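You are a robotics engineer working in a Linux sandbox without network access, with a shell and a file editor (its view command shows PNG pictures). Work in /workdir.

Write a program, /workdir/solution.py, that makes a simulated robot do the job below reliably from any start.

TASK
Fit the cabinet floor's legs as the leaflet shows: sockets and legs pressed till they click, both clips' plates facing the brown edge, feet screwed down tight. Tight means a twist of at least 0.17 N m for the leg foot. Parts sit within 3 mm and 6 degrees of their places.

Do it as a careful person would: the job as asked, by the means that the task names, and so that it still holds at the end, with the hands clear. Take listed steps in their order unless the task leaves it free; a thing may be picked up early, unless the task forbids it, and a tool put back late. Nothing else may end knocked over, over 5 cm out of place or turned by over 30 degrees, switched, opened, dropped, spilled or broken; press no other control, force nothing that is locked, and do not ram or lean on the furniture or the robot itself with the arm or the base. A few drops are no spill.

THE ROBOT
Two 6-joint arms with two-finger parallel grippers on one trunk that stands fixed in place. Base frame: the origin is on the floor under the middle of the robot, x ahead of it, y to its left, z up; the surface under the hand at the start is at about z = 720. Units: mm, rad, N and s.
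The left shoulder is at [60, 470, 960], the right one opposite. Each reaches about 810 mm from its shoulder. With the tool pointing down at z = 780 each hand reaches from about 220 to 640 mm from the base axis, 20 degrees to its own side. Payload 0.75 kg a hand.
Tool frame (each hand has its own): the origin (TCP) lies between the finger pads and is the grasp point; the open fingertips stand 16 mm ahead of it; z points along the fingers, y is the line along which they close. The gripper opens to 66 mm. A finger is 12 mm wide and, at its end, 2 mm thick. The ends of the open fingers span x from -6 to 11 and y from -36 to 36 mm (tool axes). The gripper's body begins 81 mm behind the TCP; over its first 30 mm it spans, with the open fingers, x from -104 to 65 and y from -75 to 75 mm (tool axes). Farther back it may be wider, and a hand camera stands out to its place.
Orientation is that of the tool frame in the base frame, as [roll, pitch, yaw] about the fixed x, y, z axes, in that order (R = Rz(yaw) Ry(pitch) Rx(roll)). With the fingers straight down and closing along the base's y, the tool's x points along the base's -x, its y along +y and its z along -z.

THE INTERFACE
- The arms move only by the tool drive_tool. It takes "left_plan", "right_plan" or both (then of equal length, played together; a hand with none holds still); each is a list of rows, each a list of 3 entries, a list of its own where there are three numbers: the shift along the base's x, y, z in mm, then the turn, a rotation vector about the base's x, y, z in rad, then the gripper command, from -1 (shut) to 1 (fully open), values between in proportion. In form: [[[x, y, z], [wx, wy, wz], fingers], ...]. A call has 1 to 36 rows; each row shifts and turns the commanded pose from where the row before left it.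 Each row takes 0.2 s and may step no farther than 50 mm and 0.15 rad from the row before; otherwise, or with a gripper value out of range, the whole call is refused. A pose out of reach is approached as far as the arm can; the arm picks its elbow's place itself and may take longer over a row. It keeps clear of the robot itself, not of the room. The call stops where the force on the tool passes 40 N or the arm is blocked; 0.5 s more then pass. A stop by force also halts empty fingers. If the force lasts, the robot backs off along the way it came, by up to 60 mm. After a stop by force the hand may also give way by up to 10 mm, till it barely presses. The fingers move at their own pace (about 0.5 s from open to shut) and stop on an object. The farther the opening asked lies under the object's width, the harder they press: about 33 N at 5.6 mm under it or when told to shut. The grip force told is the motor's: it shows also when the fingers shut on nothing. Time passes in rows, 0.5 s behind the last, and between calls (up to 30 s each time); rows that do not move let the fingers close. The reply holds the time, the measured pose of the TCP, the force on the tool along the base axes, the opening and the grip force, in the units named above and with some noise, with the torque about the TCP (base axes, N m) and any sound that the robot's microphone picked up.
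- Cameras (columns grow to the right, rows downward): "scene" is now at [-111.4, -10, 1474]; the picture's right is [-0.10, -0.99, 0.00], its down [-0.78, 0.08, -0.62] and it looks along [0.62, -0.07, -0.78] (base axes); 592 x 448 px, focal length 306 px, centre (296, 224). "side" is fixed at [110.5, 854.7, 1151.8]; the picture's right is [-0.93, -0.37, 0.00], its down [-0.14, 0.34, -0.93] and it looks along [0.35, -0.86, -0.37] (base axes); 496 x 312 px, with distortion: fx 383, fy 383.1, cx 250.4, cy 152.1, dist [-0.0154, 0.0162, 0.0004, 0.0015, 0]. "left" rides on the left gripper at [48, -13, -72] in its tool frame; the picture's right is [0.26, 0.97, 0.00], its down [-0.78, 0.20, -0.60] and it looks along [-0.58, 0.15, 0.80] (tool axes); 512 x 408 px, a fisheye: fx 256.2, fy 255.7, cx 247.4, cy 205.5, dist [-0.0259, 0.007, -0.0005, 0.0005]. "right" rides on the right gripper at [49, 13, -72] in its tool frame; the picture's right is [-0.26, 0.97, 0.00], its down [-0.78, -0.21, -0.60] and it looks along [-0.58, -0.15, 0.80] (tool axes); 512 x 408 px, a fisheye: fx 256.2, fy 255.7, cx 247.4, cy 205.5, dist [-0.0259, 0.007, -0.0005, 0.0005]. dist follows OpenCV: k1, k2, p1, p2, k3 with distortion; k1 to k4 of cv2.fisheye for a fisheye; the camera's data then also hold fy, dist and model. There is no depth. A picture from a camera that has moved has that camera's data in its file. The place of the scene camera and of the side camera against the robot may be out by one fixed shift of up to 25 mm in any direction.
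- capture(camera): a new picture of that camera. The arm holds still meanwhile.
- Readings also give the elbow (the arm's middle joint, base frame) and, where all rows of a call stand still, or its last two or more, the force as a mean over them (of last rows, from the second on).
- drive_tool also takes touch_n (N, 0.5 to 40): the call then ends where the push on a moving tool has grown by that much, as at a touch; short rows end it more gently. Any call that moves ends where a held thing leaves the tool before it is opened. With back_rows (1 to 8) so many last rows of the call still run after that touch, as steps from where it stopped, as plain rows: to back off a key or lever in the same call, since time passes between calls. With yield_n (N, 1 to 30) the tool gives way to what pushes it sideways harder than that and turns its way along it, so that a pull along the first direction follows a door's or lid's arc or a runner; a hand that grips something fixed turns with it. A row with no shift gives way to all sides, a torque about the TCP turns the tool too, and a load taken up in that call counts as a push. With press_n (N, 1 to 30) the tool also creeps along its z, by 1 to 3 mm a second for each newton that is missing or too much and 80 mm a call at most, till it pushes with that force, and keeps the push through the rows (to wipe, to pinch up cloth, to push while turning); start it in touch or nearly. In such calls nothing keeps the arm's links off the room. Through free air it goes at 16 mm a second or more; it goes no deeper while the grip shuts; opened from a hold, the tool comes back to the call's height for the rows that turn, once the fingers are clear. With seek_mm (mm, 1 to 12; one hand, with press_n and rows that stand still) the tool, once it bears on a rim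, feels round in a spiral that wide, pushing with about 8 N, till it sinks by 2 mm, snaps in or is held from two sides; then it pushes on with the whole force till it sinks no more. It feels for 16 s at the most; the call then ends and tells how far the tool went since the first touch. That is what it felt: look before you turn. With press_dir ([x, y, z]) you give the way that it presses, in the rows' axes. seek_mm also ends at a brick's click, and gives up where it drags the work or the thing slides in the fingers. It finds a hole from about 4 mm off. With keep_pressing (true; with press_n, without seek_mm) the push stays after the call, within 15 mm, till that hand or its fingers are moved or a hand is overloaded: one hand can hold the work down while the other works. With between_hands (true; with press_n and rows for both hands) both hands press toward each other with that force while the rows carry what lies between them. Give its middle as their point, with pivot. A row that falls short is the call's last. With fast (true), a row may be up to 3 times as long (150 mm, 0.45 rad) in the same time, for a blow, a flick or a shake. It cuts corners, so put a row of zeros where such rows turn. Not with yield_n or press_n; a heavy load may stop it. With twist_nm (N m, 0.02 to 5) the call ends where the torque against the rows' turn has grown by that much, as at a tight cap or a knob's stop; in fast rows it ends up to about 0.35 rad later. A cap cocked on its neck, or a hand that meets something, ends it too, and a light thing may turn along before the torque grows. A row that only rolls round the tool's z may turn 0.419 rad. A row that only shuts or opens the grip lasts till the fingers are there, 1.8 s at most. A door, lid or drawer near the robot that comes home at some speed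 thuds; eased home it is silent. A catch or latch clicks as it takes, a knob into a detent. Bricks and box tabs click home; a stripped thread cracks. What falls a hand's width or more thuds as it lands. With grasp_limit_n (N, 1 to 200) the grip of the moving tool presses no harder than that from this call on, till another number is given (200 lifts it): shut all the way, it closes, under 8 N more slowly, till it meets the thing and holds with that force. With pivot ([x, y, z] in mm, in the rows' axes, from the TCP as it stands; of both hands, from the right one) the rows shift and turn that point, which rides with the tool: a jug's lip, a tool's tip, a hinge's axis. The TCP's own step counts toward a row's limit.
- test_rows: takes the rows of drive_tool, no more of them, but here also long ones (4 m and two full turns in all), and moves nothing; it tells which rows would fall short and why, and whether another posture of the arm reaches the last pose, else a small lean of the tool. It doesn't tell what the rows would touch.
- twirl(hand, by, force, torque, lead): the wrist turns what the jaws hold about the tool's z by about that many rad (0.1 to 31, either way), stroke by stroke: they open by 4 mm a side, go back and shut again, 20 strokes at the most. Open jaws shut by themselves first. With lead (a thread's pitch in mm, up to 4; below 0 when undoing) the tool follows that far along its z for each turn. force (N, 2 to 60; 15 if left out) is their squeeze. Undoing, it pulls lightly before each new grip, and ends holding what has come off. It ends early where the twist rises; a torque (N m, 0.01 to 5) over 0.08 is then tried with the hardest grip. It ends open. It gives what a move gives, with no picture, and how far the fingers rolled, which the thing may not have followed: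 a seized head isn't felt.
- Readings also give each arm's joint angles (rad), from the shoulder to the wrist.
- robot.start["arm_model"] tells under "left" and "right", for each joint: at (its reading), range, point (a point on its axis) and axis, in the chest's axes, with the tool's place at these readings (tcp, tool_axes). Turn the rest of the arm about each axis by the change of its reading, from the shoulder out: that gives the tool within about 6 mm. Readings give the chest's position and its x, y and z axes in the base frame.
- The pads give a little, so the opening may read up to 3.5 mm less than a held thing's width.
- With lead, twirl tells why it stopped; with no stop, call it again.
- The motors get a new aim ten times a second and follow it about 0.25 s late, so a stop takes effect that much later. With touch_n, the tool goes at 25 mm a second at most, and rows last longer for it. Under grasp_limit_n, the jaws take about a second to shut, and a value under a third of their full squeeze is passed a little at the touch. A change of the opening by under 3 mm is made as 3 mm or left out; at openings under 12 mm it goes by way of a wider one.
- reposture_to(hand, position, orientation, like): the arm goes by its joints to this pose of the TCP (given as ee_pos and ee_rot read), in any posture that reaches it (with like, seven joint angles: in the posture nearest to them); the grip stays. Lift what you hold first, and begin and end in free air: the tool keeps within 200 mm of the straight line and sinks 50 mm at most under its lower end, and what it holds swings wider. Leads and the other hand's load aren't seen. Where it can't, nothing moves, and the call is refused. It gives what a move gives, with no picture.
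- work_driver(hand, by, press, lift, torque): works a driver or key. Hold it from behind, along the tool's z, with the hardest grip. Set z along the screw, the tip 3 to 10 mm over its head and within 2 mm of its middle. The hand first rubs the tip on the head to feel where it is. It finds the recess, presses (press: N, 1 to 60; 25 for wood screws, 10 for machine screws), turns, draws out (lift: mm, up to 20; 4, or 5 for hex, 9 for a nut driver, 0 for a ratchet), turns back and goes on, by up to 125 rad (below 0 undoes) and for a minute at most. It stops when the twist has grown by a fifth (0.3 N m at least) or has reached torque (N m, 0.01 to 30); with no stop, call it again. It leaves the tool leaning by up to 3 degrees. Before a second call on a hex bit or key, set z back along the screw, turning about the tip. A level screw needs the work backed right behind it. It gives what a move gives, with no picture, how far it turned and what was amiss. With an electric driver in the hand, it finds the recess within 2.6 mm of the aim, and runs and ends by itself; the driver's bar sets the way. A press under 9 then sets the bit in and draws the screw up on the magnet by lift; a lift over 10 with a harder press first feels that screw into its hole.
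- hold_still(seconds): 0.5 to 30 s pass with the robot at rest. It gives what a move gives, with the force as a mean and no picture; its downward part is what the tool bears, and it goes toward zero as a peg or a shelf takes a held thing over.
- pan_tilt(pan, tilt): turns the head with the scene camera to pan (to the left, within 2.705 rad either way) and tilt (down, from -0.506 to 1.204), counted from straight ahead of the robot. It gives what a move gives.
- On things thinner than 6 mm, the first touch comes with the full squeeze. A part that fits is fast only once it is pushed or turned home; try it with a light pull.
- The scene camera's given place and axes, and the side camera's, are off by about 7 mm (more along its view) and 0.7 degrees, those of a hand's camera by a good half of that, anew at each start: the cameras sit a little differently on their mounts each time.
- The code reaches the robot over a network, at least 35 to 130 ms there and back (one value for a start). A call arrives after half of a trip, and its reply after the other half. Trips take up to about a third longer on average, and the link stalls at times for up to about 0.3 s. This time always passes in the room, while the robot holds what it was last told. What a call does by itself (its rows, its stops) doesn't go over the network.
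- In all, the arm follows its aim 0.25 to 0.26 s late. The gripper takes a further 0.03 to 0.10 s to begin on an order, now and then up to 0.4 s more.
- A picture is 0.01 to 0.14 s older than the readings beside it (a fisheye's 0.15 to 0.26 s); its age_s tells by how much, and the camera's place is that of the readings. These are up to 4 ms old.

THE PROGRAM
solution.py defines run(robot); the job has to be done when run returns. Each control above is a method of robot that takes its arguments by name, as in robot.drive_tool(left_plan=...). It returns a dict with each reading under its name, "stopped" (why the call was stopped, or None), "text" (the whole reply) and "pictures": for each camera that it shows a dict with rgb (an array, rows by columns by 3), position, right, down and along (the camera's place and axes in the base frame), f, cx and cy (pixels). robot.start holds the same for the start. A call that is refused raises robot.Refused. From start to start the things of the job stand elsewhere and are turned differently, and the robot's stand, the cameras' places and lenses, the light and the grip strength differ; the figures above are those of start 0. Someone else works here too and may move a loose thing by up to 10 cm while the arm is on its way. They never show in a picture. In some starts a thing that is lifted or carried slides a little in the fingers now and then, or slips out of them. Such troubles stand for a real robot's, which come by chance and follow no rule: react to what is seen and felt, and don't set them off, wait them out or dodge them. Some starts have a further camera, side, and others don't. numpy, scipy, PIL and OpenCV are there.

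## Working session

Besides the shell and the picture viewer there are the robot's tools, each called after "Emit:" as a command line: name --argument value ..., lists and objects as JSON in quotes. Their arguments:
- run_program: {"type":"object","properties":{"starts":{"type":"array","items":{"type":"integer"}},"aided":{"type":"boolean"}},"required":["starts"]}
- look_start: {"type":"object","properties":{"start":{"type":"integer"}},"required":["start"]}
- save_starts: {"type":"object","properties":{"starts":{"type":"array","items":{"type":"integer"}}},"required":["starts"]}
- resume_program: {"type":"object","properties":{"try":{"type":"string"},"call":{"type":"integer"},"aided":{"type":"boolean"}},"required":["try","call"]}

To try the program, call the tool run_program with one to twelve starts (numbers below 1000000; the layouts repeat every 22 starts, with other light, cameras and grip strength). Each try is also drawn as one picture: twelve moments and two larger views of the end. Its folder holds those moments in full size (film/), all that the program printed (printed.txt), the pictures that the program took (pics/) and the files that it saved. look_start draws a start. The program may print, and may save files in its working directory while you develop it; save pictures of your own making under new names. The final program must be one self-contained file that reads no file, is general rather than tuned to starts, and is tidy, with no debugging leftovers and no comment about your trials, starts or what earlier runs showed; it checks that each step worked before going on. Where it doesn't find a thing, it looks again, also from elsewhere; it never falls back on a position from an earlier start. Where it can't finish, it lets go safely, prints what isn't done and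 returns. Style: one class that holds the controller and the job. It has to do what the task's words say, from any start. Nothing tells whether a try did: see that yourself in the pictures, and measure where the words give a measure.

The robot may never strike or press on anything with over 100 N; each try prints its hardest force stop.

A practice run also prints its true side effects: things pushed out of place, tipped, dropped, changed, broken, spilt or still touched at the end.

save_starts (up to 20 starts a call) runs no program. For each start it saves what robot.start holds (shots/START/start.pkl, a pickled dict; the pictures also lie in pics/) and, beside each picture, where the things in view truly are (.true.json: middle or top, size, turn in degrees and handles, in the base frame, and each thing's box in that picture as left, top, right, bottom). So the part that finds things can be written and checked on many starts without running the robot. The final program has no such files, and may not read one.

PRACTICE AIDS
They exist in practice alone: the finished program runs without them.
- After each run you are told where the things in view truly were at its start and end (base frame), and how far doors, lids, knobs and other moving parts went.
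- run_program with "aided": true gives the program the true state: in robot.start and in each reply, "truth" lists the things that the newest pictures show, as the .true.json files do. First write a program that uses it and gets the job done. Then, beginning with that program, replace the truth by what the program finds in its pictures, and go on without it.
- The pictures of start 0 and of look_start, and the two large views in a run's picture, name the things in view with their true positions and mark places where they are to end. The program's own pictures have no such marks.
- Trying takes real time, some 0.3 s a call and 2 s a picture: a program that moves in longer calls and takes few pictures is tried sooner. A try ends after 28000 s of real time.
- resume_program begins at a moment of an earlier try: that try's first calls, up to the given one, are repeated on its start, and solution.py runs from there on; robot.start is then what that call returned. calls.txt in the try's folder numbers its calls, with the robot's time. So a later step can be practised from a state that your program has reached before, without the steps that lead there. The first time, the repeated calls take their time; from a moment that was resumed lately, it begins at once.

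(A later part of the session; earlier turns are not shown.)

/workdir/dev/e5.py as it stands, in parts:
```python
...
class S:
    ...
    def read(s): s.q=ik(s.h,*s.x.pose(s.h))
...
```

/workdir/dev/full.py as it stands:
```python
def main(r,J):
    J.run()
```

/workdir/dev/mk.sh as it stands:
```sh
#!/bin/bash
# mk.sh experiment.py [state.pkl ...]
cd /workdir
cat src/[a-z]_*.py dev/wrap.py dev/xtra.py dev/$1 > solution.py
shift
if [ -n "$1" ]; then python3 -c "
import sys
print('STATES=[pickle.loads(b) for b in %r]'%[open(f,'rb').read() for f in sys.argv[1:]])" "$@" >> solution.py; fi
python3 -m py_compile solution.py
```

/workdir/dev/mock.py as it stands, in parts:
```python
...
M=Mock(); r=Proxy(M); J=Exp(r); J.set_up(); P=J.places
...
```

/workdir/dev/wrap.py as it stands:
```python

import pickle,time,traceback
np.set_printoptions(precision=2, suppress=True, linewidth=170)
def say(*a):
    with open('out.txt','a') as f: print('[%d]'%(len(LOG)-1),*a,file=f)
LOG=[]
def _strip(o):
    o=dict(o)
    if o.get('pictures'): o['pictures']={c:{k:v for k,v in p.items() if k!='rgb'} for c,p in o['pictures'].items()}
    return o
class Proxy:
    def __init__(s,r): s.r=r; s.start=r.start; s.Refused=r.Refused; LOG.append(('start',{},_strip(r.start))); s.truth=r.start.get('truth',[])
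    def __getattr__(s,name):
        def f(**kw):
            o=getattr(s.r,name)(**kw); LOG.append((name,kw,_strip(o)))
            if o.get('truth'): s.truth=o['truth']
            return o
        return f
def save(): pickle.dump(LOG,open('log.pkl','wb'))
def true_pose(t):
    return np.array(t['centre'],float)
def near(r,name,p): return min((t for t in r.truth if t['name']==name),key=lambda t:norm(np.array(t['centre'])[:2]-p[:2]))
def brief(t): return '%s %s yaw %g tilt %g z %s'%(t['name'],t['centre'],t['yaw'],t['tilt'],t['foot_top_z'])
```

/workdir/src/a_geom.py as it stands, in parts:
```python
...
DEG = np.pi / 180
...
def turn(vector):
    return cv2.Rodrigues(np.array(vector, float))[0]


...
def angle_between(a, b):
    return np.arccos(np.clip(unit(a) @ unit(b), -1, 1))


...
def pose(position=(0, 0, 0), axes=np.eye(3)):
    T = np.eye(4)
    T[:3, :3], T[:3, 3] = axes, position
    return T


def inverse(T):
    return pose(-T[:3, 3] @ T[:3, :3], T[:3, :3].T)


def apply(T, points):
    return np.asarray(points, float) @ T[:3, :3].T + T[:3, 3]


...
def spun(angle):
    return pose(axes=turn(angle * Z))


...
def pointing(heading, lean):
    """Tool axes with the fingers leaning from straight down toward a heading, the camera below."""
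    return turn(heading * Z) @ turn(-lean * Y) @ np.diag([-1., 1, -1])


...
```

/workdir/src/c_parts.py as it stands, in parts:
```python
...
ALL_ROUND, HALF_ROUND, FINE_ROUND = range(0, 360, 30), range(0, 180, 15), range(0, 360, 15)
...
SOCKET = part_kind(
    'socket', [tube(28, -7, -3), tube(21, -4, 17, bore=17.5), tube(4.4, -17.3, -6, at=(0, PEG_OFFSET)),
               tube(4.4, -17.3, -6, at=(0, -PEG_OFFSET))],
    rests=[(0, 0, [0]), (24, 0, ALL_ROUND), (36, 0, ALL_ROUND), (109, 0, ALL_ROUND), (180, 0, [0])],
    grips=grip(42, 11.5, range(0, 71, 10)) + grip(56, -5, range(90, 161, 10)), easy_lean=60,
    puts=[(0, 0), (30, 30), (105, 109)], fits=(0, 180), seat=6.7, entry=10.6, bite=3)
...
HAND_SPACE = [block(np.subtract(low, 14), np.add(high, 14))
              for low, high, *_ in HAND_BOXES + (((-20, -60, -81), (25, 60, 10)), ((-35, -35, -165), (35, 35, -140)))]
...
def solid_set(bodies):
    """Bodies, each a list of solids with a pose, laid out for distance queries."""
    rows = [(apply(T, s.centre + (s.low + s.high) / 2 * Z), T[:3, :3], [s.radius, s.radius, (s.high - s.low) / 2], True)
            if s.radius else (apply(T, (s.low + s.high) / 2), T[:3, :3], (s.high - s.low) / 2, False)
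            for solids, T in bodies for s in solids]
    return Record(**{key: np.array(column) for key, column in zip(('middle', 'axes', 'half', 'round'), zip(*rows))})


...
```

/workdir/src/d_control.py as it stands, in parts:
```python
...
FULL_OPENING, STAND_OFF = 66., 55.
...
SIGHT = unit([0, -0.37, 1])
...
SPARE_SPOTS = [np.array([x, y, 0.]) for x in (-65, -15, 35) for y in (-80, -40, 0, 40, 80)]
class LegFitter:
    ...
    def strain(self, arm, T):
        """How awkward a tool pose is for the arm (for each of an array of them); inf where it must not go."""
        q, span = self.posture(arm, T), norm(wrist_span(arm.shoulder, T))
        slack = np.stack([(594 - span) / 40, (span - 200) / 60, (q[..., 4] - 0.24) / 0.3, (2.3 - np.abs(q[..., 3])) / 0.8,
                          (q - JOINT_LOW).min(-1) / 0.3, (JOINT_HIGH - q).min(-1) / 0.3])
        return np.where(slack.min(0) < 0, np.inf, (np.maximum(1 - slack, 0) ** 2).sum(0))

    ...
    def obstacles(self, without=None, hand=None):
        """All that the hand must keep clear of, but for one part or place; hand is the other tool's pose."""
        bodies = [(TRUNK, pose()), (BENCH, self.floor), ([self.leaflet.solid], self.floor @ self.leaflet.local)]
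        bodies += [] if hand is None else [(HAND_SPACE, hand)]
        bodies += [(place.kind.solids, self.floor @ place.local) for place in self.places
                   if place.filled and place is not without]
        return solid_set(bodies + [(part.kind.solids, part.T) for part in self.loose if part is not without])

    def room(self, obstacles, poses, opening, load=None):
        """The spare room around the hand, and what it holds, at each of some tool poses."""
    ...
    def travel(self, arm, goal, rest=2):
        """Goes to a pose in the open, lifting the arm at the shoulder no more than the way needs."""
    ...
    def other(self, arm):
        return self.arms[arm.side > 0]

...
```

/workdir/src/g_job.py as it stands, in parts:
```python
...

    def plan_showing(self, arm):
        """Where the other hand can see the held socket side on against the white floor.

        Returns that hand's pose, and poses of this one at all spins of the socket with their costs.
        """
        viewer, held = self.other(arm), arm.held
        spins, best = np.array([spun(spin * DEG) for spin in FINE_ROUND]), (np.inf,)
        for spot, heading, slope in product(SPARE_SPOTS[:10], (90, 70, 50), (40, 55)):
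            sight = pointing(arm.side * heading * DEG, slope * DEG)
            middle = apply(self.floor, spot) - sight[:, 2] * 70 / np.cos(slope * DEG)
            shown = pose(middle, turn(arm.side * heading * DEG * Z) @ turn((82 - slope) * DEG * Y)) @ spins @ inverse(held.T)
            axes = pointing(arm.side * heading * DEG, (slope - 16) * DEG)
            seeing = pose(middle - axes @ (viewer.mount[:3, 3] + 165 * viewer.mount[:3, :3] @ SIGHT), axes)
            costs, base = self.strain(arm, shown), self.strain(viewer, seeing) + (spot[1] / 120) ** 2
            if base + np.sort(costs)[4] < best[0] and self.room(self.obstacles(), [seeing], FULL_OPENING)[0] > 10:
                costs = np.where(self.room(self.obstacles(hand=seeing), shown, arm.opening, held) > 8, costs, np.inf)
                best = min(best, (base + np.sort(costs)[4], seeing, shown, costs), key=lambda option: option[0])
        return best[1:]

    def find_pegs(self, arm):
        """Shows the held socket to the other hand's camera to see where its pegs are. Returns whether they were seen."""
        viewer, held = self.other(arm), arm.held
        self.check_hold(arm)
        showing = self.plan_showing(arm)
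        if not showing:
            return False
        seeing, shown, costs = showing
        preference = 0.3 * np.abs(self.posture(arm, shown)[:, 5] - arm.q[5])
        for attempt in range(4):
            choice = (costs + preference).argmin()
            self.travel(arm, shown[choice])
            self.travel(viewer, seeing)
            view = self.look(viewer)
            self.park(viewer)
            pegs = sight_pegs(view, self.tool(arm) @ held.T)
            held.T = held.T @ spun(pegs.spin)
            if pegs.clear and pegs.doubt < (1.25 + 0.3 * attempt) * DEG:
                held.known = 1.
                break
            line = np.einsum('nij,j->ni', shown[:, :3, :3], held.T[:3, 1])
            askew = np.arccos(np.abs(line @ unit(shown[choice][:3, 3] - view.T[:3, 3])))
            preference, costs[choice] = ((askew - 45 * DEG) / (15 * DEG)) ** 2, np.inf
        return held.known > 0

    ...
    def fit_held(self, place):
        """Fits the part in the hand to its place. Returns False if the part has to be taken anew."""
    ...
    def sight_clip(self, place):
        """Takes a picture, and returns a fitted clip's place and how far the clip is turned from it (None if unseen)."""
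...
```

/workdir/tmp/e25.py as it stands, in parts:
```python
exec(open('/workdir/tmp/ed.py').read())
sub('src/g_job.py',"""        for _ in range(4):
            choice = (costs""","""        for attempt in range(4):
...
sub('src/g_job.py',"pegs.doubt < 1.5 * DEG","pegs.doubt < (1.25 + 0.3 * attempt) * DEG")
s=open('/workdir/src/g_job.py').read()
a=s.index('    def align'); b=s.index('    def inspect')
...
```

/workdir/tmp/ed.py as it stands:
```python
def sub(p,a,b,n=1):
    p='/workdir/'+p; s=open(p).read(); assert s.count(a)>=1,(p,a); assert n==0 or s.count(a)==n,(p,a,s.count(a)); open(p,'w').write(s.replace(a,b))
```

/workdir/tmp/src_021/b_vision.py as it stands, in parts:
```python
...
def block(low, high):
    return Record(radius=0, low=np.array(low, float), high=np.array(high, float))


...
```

```bash
cd /workdir && cat > tmp/m1.py <<'EOF'
import time
t=time.time()
a=[x for x in J.arms if x.held][0]
sh=J.plan_showing(a); print('showing',time.time()-t, np.isfinite(sh[2]).sum())
a.held.known=1.
pl=P[0]
M.width=40
print(J.fit_held(pl))
EOF
python3 dev/mock.py 021_start0 76 /workdir/tmp/m1.py | cut -c1-160
cat > tmp/m2.py <<'EOF'
import time
a=[x for x in J.arms if x.held]
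if a and a[0].held.kind is SOCKET:
    a=a[0]; t=time.time(); sh=J.plan_showing(a); print(sys.argv[1:3],a.name,'%.1fs'%(time.time()-t), sh and np.isfinite(sh[2]).sum(), sh and round(float(sh[2].min()),2))
sys.exit()
EOF
for s in 3 5 6 12 14; do for n in $(grep "== socket.*held" runs/021_start$s/out.txt | sed 's/\[\([0-9]*\)\].*/\1/' | head -5); do python3 dev/mock.py 021_start$s $n /workdir/tmp/m2.py; done; done
```

```text
['021_start3', '76'] right 0.5s 5 0.14
['021_start3', '157'] right 0.5s () ()
['021_start3', '191'] left 1.4s () ()
['021_start3', '222'] left 1.5s 6 0.03
['021_start3', '304'] left 1.5s () ()
['021_start5', '77'] right 0.4s () ()
['021_start5', '177'] right 0.3s () ()
['021_start5', '209'] left 1.6s () ()
['021_start5', '221'] left 1.5s () ()
['021_start5', '229'] left 1.5s () ()
['021_start6', '73'] right 0.7s 5 0.15
['021_start6', '106'] right 0.3s () ()
['021_start6', '143'] left 1.5s () ()
['021_start6', '174'] left 1.7s () ()
['021_start6', '211'] left 1.7s () ()
['021_start12', '73'] right 0.8s 5 0.0
['021_start12', '161'] right 1.0s 5 0.0
['021_start12', '203'] right 0.8s 6 0.0
['021_start12', '205'] right 0.9s 6 0.0
['021_start12', '207'] right 0.9s 6 0.0
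['021_start14', '74'] right 0.5s 5 0.0
['021_start14', '109'] right 0.6s () ()
['021_start14', '139'] left 1.4s () ()
['021_start14', '214'] left 1.6s () ()
['021_start14', '257'] left 1.7s () ()Traceback (most recent call last):
  File "/workdir/dev/mock.py", line 30, in <module>
    exec(open(sys.argv[3]).read() if sys.argv[3].endswith(".py") else sys.argv[3]); print(open('out.txt').read())
    ~~~~^^^^^^^^^^^^^^^^^^^^^^^^^^^^^^^^^^^^^^^^^^^^^^^^^^^^^^^^^^^^^^^^^^^^^^^^^^
  File "<string>", line 4, in <module>
IndexError: tuple index out of range
```

```bash
cd /workdir && sed -n 165,195p runs/021_start0/out.txt | cut -c1-200; sed -n 389,440p runs/021_start0/out.txt | cut -c1-220
```

```text
[303] == clip 1  real 1267 
[303]   next 0.2s right cost 0.2 clip(-200 -101 -22 t2 h111 q2.4 k0.0) lean 0 op 59 -> goal [ -68. -140.   32.] tilt 0 tool head 15 lean 0
[313]   pick True score 0.67 [ 1.15  0.69 -2.74 -1.29 -0.47  0.31] 39.8
[313] == clip 1  real 1285 held
[313]   insert head 15 lean 0 strain 0.0
[316]   hold 0.71 [ 0.11  0.   -2.58 -0.05 -0.26  0.99]
[316]   floor 0.91 196 [-1.61  0.41  0.9 ] [ 0.05  0.37 -0.03] 
[319]   home 3 [-0.31 -0.02 -0.78] 0.3
[320]   sink 7 [-0.28  0.11 -4.86] F [0.3 0.4 1.9]
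[320]   inserted 4.9
[327] == square 1 real 1323
[329]   floor 0.84 304 [-0.9  -0.38 -0.38] [-0.06 -0.2   0.07] 
[329]   clip -0.2 [ 394.75 -199.93  781.87] [([389.0, -200.0, 781.0], -90.0), ([459.0, -60.0, 741.0], -90.0)]
[329] == clip 0  real 1328 
[329]   next 0.2s left cost 0.5 clip(-146 244 -12 t1 h26 q2.3 k0.0) lean 0 op 59 -> goal [-68. 140.  32.] tilt 0 tool head 15 lean 0
[338]   pick True score 0.57 [2.06 1.23 2.22 0.68 1.12 0.08] 39.8
[338] == clip 0  real 1345 held
[338]   insert head 15 lean 0 strain 0.0
[341]   hold 0.68 [-0.08 -0.13 -0.5   0.24 -2.23 -0.9 ]
[341]   floor 0.92 129 [-1.17  0.2   0.03] [-0.46 -0.23 -0.2 ] 
[343]   hold 0.69 [-0.04  0.04  0.14  0.36  0.05  0.13]
[343]   floor 0.93 133 [-0.78 -0.34  0.54] [-0.48 -0.18 -0.08] 
[347]   home 4 [ 0.26 -0.56 -0.76] 0.2
[348]   sink 7 [ 0.45 -0.46 -3.31] F [-0.2  0.2  0.6]
[348]   inserted 3.3
[355] == square 0 real 1402
[357]   floor 0.79 332 [-1.19  0.47 -0.15] [0.02 0.02 0.01] 
[357]   clip 0.4 [392.86  79.91 781.91] [([390.0, 80.0, 782.0], -90.0), ([459.0, -60.0, 741.0], -90.0)]
[357] == foot 3  real 1406 
[357]   next 1.4s right cost 0.0 foot(-14 -245 -2 t2 h0 q2.2 k0.0) lean 0 op 66 -> goal [  68. -140.   81.] tilt 0 tool head -180 lean 0
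[365]   pick True score 0.82 [-0.13  0.56 -0.68  4.54 -1.86 -0.06] 48.5
[745]   floor 0.58 187 [-0.9  -0.72 -0.13] [ 0.09 -0.19  0.33] 
[745]   foot height 0.3 shift [0.2 0.2 0.3]
[747] == square 1 real 3614
[750]   floor 0.73 332 [ 1.48 -1.6  -0.49] [ 0.23 -0.6   0.8 ] 
[750]   clip 2.4 [ 391.72 -199.3   782.39] [([386.0, -200.0, 782.0], -86.0), ([456.0, -60.0, 741.0], -90.0)]
[750] == square 0 real 3627
[753]   floor 0.75 350 [-0.84 -0.78 -0.66] [ 0.04 -0.26  0.41] 
[753]   clip -7.5 [389.26  80.28 781.66] [([386.0, 81.0, 782.0], -98.0), ([456.0, -60.0, 741.0], -90.0)]
[756]   home 1 [-0.18 -0.07  0.16] 0.3
[758]   stroke -7 of -8 lean 35 [-1.52  0.97  0.65] tilt 0.7 F [-1.2  3.3  1.7] Mz -0.09 op 39.5 
[761]   floor 0.74 351 [-0.61 -0.8  -0.87] [-0.02 -0.29  0.45] 
[761]   clip 1.7 [388.61  80.48 781.59] [([385.0, 80.0, 782.0], -88.0), ([456.0, -60.0, 741.0], -90.0)]
[762] target 8
[762] == square 1 real 3681
[764]   floor 0.72 340 [ 1.39 -1.74 -0.13] [ 0.24 -0.49  0.71] 
[764]   clip -5.0 [ 391.79 -199.51  782.26] [([386.0, -200.0, 782.0], -86.0), ([456.0, -60.0, 741.0], -90.0)]
[768]   home 2 [ 0.39 -0.32 -0.31] 0.1
[770]   stroke -5 of -5 lean 35 [-0.03 -0.19  0.96] tilt 0.8 F [ 0.2  1.8 -2.1] Mz -0.06 op 39.5 
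[773]   floor 0.74 333 [ 0.91 -1.5   0.06] [ 0.14 -0.05  0.71] 
[773]   clip -3.3 [ 391.91 -199.64  781.97] [([387.0, -201.0, 782.0], -85.0), ([456.0, -60.0, 741.0], -90.0)]
[780]   home 5 [-0.58 -0.02 -0.08] 0.2
[782]   stroke -3 of -3 lean 35 [ 0.04 -0.8   1.8 ] tilt 0.4 F [ 0.5  2.9 -1.7] Mz -0.02 op 39.5 
[785]   floor 0.73 342 [ 0.86 -1.54  0.42] [ 0.16 -0.03  0.64] 
[785]   clip -3.2 [ 391.89 -199.62  782.25] [([387.0, -200.0, 782.0], -85.0), ([456.0, -60.0, 741.0], -90.0)]
[790]   home 3 [-0.34  0.45 -0.45] 0.4
[792]   stroke -3 of -3 lean 35 [-0.09  0.29 -0.11] tilt 0.3 F [-1.1  0.  -1.3] Mz -0.13 op 39.5 
[795]   floor 0.74 335 [ 0.96 -1.56  0.5 ] [ 0.1  -0.08  0.71] 
[795]   clip -4.1 [ 391.96 -199.18  782.36] [([386.0, -200.0, 782.0], -85.0), ([456.0, -60.0, 741.0], -90.0)]
[795] True
[795] target 0
[795] == square 1 real 3785
[797]   floor 0.69 329 [ 1.61 -1.39 -0.49] [-0.04 -0.36  0.44] 
[797]   clip 3.3 [ 392.   -199.2   782.39] [([386.0, -200.0, 782.0], -85.0), ([456.0, -60.0, 741.0], -90.0)]
[801]   home 2 [-0.33  0.08  0.2 ] 0.2
[803]   stroke 3 of 3 lean 35 [-0.02 -0.4   0.17] tilt 0.3 F [-2.6 -2.4  2.3] Mz 0.04 op 39.5 
[806]   floor 0.68 326 [ 1.04 -1.38  0.18] [ 0.08 -0.19  0.68] 
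[806]   clip -4.6 [ 391.7  -200.14  782.29] [([386.0, -200.0, 782.0], -95.0), ([456.0, -60.0, 741.0], -90.0)]
[813]   home 5 [-0.01 -0.13  0.04] 0.1
[815]   stroke -4 of -5 lean 35 [0.38 0.09 1.89] tilt 0.5 F [ 0.6  2.4 -2.2] Mz -0.03 op 39.5 
[818]   floor 0.70 318 [ 0.94 -1.22  0.2 ] [ 0.1  -0.05  0.61] 
[818]   clip -0.9 [ 391.88 -199.62  782.13] [([386.0, -200.0, 782.0], -90.0), ([456.0, -60.0, 741.0], -90.0)]
[818] True
```

```bash
cd /workdir && cat > tmp/m3.py <<'EOF'
arm=[x for x in J.arms if x.held][0]; viewer,held=J.other(arm),arm.held
spins=np.array([spun(spin * DEG) for spin in FINE_ROUND])
print('lean',angle_between(held.T[:3,2],-Z)/DEG)
for spot, heading, slope in product(SPARE_SPOTS[2:3], (90, 70, 50), (40, 55)):
    sight = pointing(arm.side * heading * DEG, slope * DEG)
    middle = apply(J.floor, spot) - sight[:, 2] * 70 / np.cos(slope * DEG)
    shown = pose(middle, turn(arm.side * heading * DEG * Z) @ turn((82 - slope) * DEG * Y)) @ spins @ inverse(held.T)
    axes = pointing(arm.side * heading * DEG, (slope - 16) * DEG)
    seeing = pose(middle - axes @ (viewer.mount[:3, 3] + 165 * viewer.mount[:3, :3] @ SIGHT), axes)
    c=J.strain(arm,shown)
    print(heading,slope,'viewer %.1f'%J.strain(viewer,seeing),J.room(J.obstacles(),[seeing],66).round(), apply(inverse(seeing),middle).round())
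    print(' strain',np.where(np.isfinite(c),c,9).round().astype(int))
    print(' bench ',np.minimum(J.room(J.obstacles(),shown,40,held),99).round().astype(int))
    print(' hand  ',J.room(solid_set([(HAND_SPACE,seeing),([block([-1e4]*3,[1e4,1e4,-9e3])],pose())]),shown,40,held).round().astype(int))
sys.exit()
EOF
python3 dev/mock.py 021_start0 76 /workdir/tmp/m3.py; python3 dev/mock.py 021_start5 209 /workdir/tmp/m3.py
```

```text
lean 10.000000000649868
90 40 viewer 0.0 [131.] [ 6. -0. 84.]
 strain [0 0 0 1 9 9 0 0 0 0 0 0 0 0 0 0 0 0 0 0 0 0 0 0]
 bench  [46 46 46 46 45 44 43 44 45 46 46 46 46 46 46 46 45 44 43 44 45 46 46 46]
 hand   [ -6 -10 -12 -13 -16 -21 -22 -20 -14 -11  -9 -11 -14 -20 -22 -21 -16 -13 -12 -10  -6   4  15   4]
90 55 viewer 0.0 [121.] [ 6. -0. 84.]
 strain [0 0 0 0 0 0 9 9 1 0 0 0 0 0 0 0 0 0 0 0 0 0 0 0]
 bench  [51 51 49 47 46 46 45 46 46 47 49 51 51 51 49 47 46 46 45 46 46 47 49 51]
 hand   [ -6 -10 -12 -13 -16 -21 -22 -20 -14 -11  -9 -11 -14 -20 -22 -21 -16 -13 -12 -10  -6   4  15   4]
70 40 viewer 0.0 [123.] [ 6. -0. 84.]
 strain [0 0 0 9 9 0 0 0 0 0 0 0 0 0 0 0 0 0 0 0 0 0 0 0]
 bench  [46 46 46 46 45 44 43 44 45 46 46 46 46 46 46 46 45 44 43 44 45 46 46 46]
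 hand   [ -6 -10 -12 -13 -16 -21 -22 -20 -14 -11  -9 -11 -14 -20 -22 -21 -16 -13 -12 -10  -6   4  15   4]
70 55 viewer 0.7 [89.] [ 6. -0. 84.]
 strain [0 0 0 0 1 9 9 0 0 0 0 0 0 0 0 0 0 0 0 0 0 0 0 0]
 bench  [51 51 49 47 46 46 45 46 46 47 49 51 51 51 49 47 46 46 45 46 46 47 49 51]
 hand   [ -6 -10 -12 -13 -16 -21 -22 -20 -14 -11  -9 -11 -14 -20 -22 -21 -16 -13 -12 -10  -6   4  15   4]
50 40 viewer 0.0 [98.] [ 6. -0. 84.]
 strain [0 0 1 9 1 0 0 0 0 0 0 0 0 0 0 0 0 0 0 0 0 0 0 0]
 bench  [46 46 46 46 45 44 43 44 45 46 46 46 46 46 46 46 45 44 43 44 45 46 46 46]
 hand   [ -6 -10 -12 -13 -16 -21 -22 -20 -14 -11  -9 -11 -14 -20 -22 -21 -16 -13 -12 -10  -6   4  15   4]
50 55 viewer inf [45.] [ 6. -0. 84.]
 strain [0 0 0 1 9 9 0 0 0 0 0 0 0 0 0 0 0 0 0 0 0 0 0 0]
 bench  [51 51 51 49 47 46 45 46 46 47 49 51 51 51 51 49 47 46 45 46 46 47 49 51]
 hand   [ -6 -10 -12 -13 -16 -21 -22 -20 -14 -11  -9 -11 -14 -20 -22 -21 -16 -13 -12 -10  -6   4  15   4]
lean 30.000000000198483
90 40 viewer 0.0 [111.] [ 5. -1. 82.]
 strain [0 0 1 1 9 2 1 1 0 0 0 0 0 0 1 9 9 9 9 9 1 0 0 0]
 bench  [46 46 46 46 45 44 43 44 34 16  3 -4 -4 -4 -3  3 34 44 43 44 45 46 46 46]
 hand   [-42 -44 -35 -34 -32 -29 -17 -14 -10  -2   8  20  32  20   8  -2 -10 -14 -17 -29 -32 -34 -37 -44]
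90 55 viewer 0.0 [95.] [ 5. -1. 82.]
 strain [9 9 9 9 9 9 9 9 2 0 0 0 0 0 0 1 9 9 0 0 0 0 1 9]
 bench  [33 33 34 34 34 34 34 33 33 32 32 32 33 31 31 34 34 34 34 33 33 32 32 32]
 hand   [-42 -44 -35 -34 -32 -29 -17 -14 -10  -2   8  20  32  20   8  -2 -10 -14 -17 -29 -32 -34 -37 -44]
70 40 viewer 0.0 [108.] [ 5. -1. 82.]
 strain [0 0 9 9 9 9 9 9 9 1 0 0 0 0 0 0 0 0 0 9 0 0 0 0]
 bench  [46 46 46 46 45 44 43 44 34 16  3 -4 -4 -4  3 13 23 44 43 44 45 46 46 46]
 hand   [-42 -44 -35 -34 -32 -29 -17 -14 -10  -2   8  20  32  20   8  -2 -10 -14 -17 -29 -32 -34 -37 -44]
70 55 viewer 0.1 [95.] [ 5. -1. 82.]
 strain [9 9 9 9 9 9 9 9 9 9 0 0 0 0 0 0 0 9 9 0 0 0 0 0]
 bench  [33 33 33 34 36 38 40 40 38 36 35 34 33 33 33 34 36 38 40 40 38 36 35 34]
 hand   [-42 -44 -35 -34 -32 -29 -17 -14 -10  -2   8  20  32  20   8  -2 -10 -14 -17 -29 -32 -34 -37 -44]
50 40 viewer 0.0 [110.] [ 5. -1. 82.]
 strain [0 0 9 9 9 9 9 9 9 9 9 9 0 0 0 0 0 0 0 0 9 0 0 0]
 bench  [46 46 46 46 45 44 43 44 34 16  3 -4 -4 -4  3 16 35 44 43 44 45 46 46 46]
 hand   [-42 -44 -35 -34 -32 -29 -17 -14 -10  -2   8  20  32  20   8  -2 -10 -14 -17 -29 -32 -34 -37 -44]
50 55 viewer 0.6 [85.] [ 5. -1. 82.]
 strain [0 1 9 9 9 9 9 9 9 9 9 0 0 0 0 0 0 0 0 9 0 0 0 0]
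 bench  [51 51 49 47 46 46 45 46 47 48 40 35 36 35 40 43 46 46 45 46 47 48 51 51]
 hand   [-42 -44 -35 -34 -32 -29 -17 -14 -10  -2   8  20  32  20   8  -2 -10 -14 -17 -29 -32 -34 -37 -44]
```

```bash
cd /workdir && cat > tmp/e26.py <<'EOF'
exec(open('/workdir/tmp/ed.py').read())
s=open('/workdir/src/g_job.py').read()
a=s.index('    def plan_showing'); b=s.index('    def find_pegs')
s=s[:a]+'''    def plan_showing(self, arm):
        """Where the other hand can see the held socket side on against the white floor.

        Returns, for each spin of the socket, this hand's pose, the other's as close by as it may come, and their cost.
        """
        viewer, held, obstacles = self.other(arm), arm.held, self.obstacles()
        shown = np.array([pose(axes=turn(262 * DEG * Y)) @ spun(spin * DEG) @ inverse(held.T) for spin in FINE_ROUND])
        seeing = np.array([pose(axes=turn(16 * DEG * Y)) @ pose(-apply(viewer.mount, distance * SIGHT))
                           for distance in range(165, 256, 10)])
        steps = np.sum([self.room(solid_set([(HAND_SPACE, T)]), shown, arm.opening, held) < -4 for T in seeing[:-1]], 0)
        seeing, best = seeing[steps], (np.inf, None)
        for spot, heading, slope in product(SPARE_SPOTS[:10], (90, 70, 50), (40, 55)):
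            axes = pointing(arm.side * heading * DEG, slope * DEG)
            stage = pose(apply(self.floor, spot) - axes[:, 2] * 70 / np.cos(slope * DEG), axes)
            costs = self.strain(arm, stage @ shown) + self.strain(viewer, stage @ seeing) + steps / 4 + (spot[1] / 120) ** 2
            if np.sort(costs)[5] < best[0]:
                costs[self.room(obstacles, stage @ shown, arm.opening, held) < 10] = np.inf
                costs[self.room(obstacles, stage @ seeing, FULL_OPENING) < 10] = np.inf
                best = min(best, (np.sort(costs)[5], (stage @ shown, stage @ seeing, costs)), key=lambda option: option[0])
        return best[1]

'''+s[b:]
open('/workdir/src/g_job.py','w').write(s)
sub('src/g_job.py',"seeing, shown, costs = showing","shown, seeing, costs = showing")
sub('src/g_job.py',"self.travel(viewer, seeing)","self.travel(viewer, seeing[choice])")
sub('src/g_job.py',"(1.25 + 0.3 * attempt)","(1.4 + 0.3 * attempt)")
sub('src/g_job.py','''        for attempt in range(4):
            seat, spin = self.sight_clip(place)
            if spin is None or abs(spin) < 2.5 * DEG or attempt == 3:''','''        for attempt in range(7):
            seat, spin = self.sight_clip(place)
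            if spin is None or abs(spin) < (2.5 + 0.2 * attempt) * DEG or attempt == 6:''')
EOF
python3 tmp/e26.py; dev/mk.sh full.py
sed -i 's/sh and round(float(sh\[2\].min()),2))/sh and np.sort(sh[2])[[0,3,5]], sh and norm(sh[0][sh[2].argmin(),:3,3]-sh[1][sh[2].argmin(),:3,3]).round())/' tmp/m2.py
for s in 3 5 6 12 14; do for n in $(grep "== socket.*held" runs/021_start$s/out.txt | sed 's/\[\([0-9]*\)\].*/\1/' | head -4); do python3 dev/mock.py 021_start$s $n /workdir/tmp/m2.py; done; done;  python3 dev/mock.py 021_start0 76 /workdir/tmp/m1.py | cut -c1-160
```

```text
['021_start3', '76'] right 0.1s 11 [0.16 0.44 0.67] 79.0
['021_start3', '157'] right 0.1s 22 [0.11 0.11 0.27] 77.0
['021_start3', '191'] left 0.2s 21 [0.   0.02 0.11] 77.0
['021_start3', '222'] left 0.3s 10 [0.49 1.01 1.69] 81.0
['021_start5', '77'] right 0.2s 7 [0.49 1.49 1.9 ] 88.0
['021_start5', '177'] right 0.1s 15 [0.21 0.5  0.64] 76.0
['021_start5', '209'] left 0.4s 17 [0.17 0.17 0.22] 82.0
['021_start5', '221'] left 0.5s 16 [0.17 0.17 0.29] 82.0
['021_start6', '73'] right 0.2s 11 [0.16 0.48 0.62] 81.0
['021_start6', '106'] right 0.1s 22 [0.11 0.11 0.11] 83.0
['021_start6', '143'] left 0.3s 20 [0.   0.06 0.27] 76.0
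['021_start6', '174'] left 0.3s 20 [0.   0.06 0.27] 76.0
['021_start12', '73'] right 0.2s 13 [0.05 0.14 0.44] 87.0
['021_start12', '161'] right 0.3s 9 [0.11 0.36 0.62] 87.0
['021_start12', '203'] right 0.3s 9 [0.01 0.38 0.54] 87.0
['021_start12', '205'] right 0.3s 9 [0.01 0.38 0.54] 87.0
['021_start14', '74'] right 0.2s 14 [0.   0.05 0.26] 82.0
['021_start14', '109'] right 0.1s 22 [0. 0. 0.] 80.0
['021_start14', '139'] left 0.2s 22 [0.   0.25 0.25] 73.0
['021_start14', '214'] left 0.3s 22 [0.  0.5 0.5] 69.0
showing 0.15670347213745117 22
True
[0]   insert head 30 lean 10 strain 0.0
[3]   hold 0.00 [0. 0. 0. 0. 0. 0.]
[3]   floor 0.00 21 [0. 0. 0.] [0. 0. 0.] 
[4]   home 1 [-0.01 -0.01 -0.01] 0.0
[5]   sink 7 [-0.  -0.  -4.5] F [ 0.2  0.7 -2.1]
[5]   inserted 4.5
[6]   push 0 [-0.  -0.   6.1] F [ 0.2  0.7 -2.1] snap
[9]   floor 0.00 134 [0. 0. 0.] [0. 0. 0.] 
[9]   inspect 0.00 False [0. 0. 0. 0. 0. 0.]
```

```bash
cd /workdir && dev/mk.sh full.py && rm -rf tmp/src_024 && cp -r src tmp/src_024
```

```text
(no output)
```

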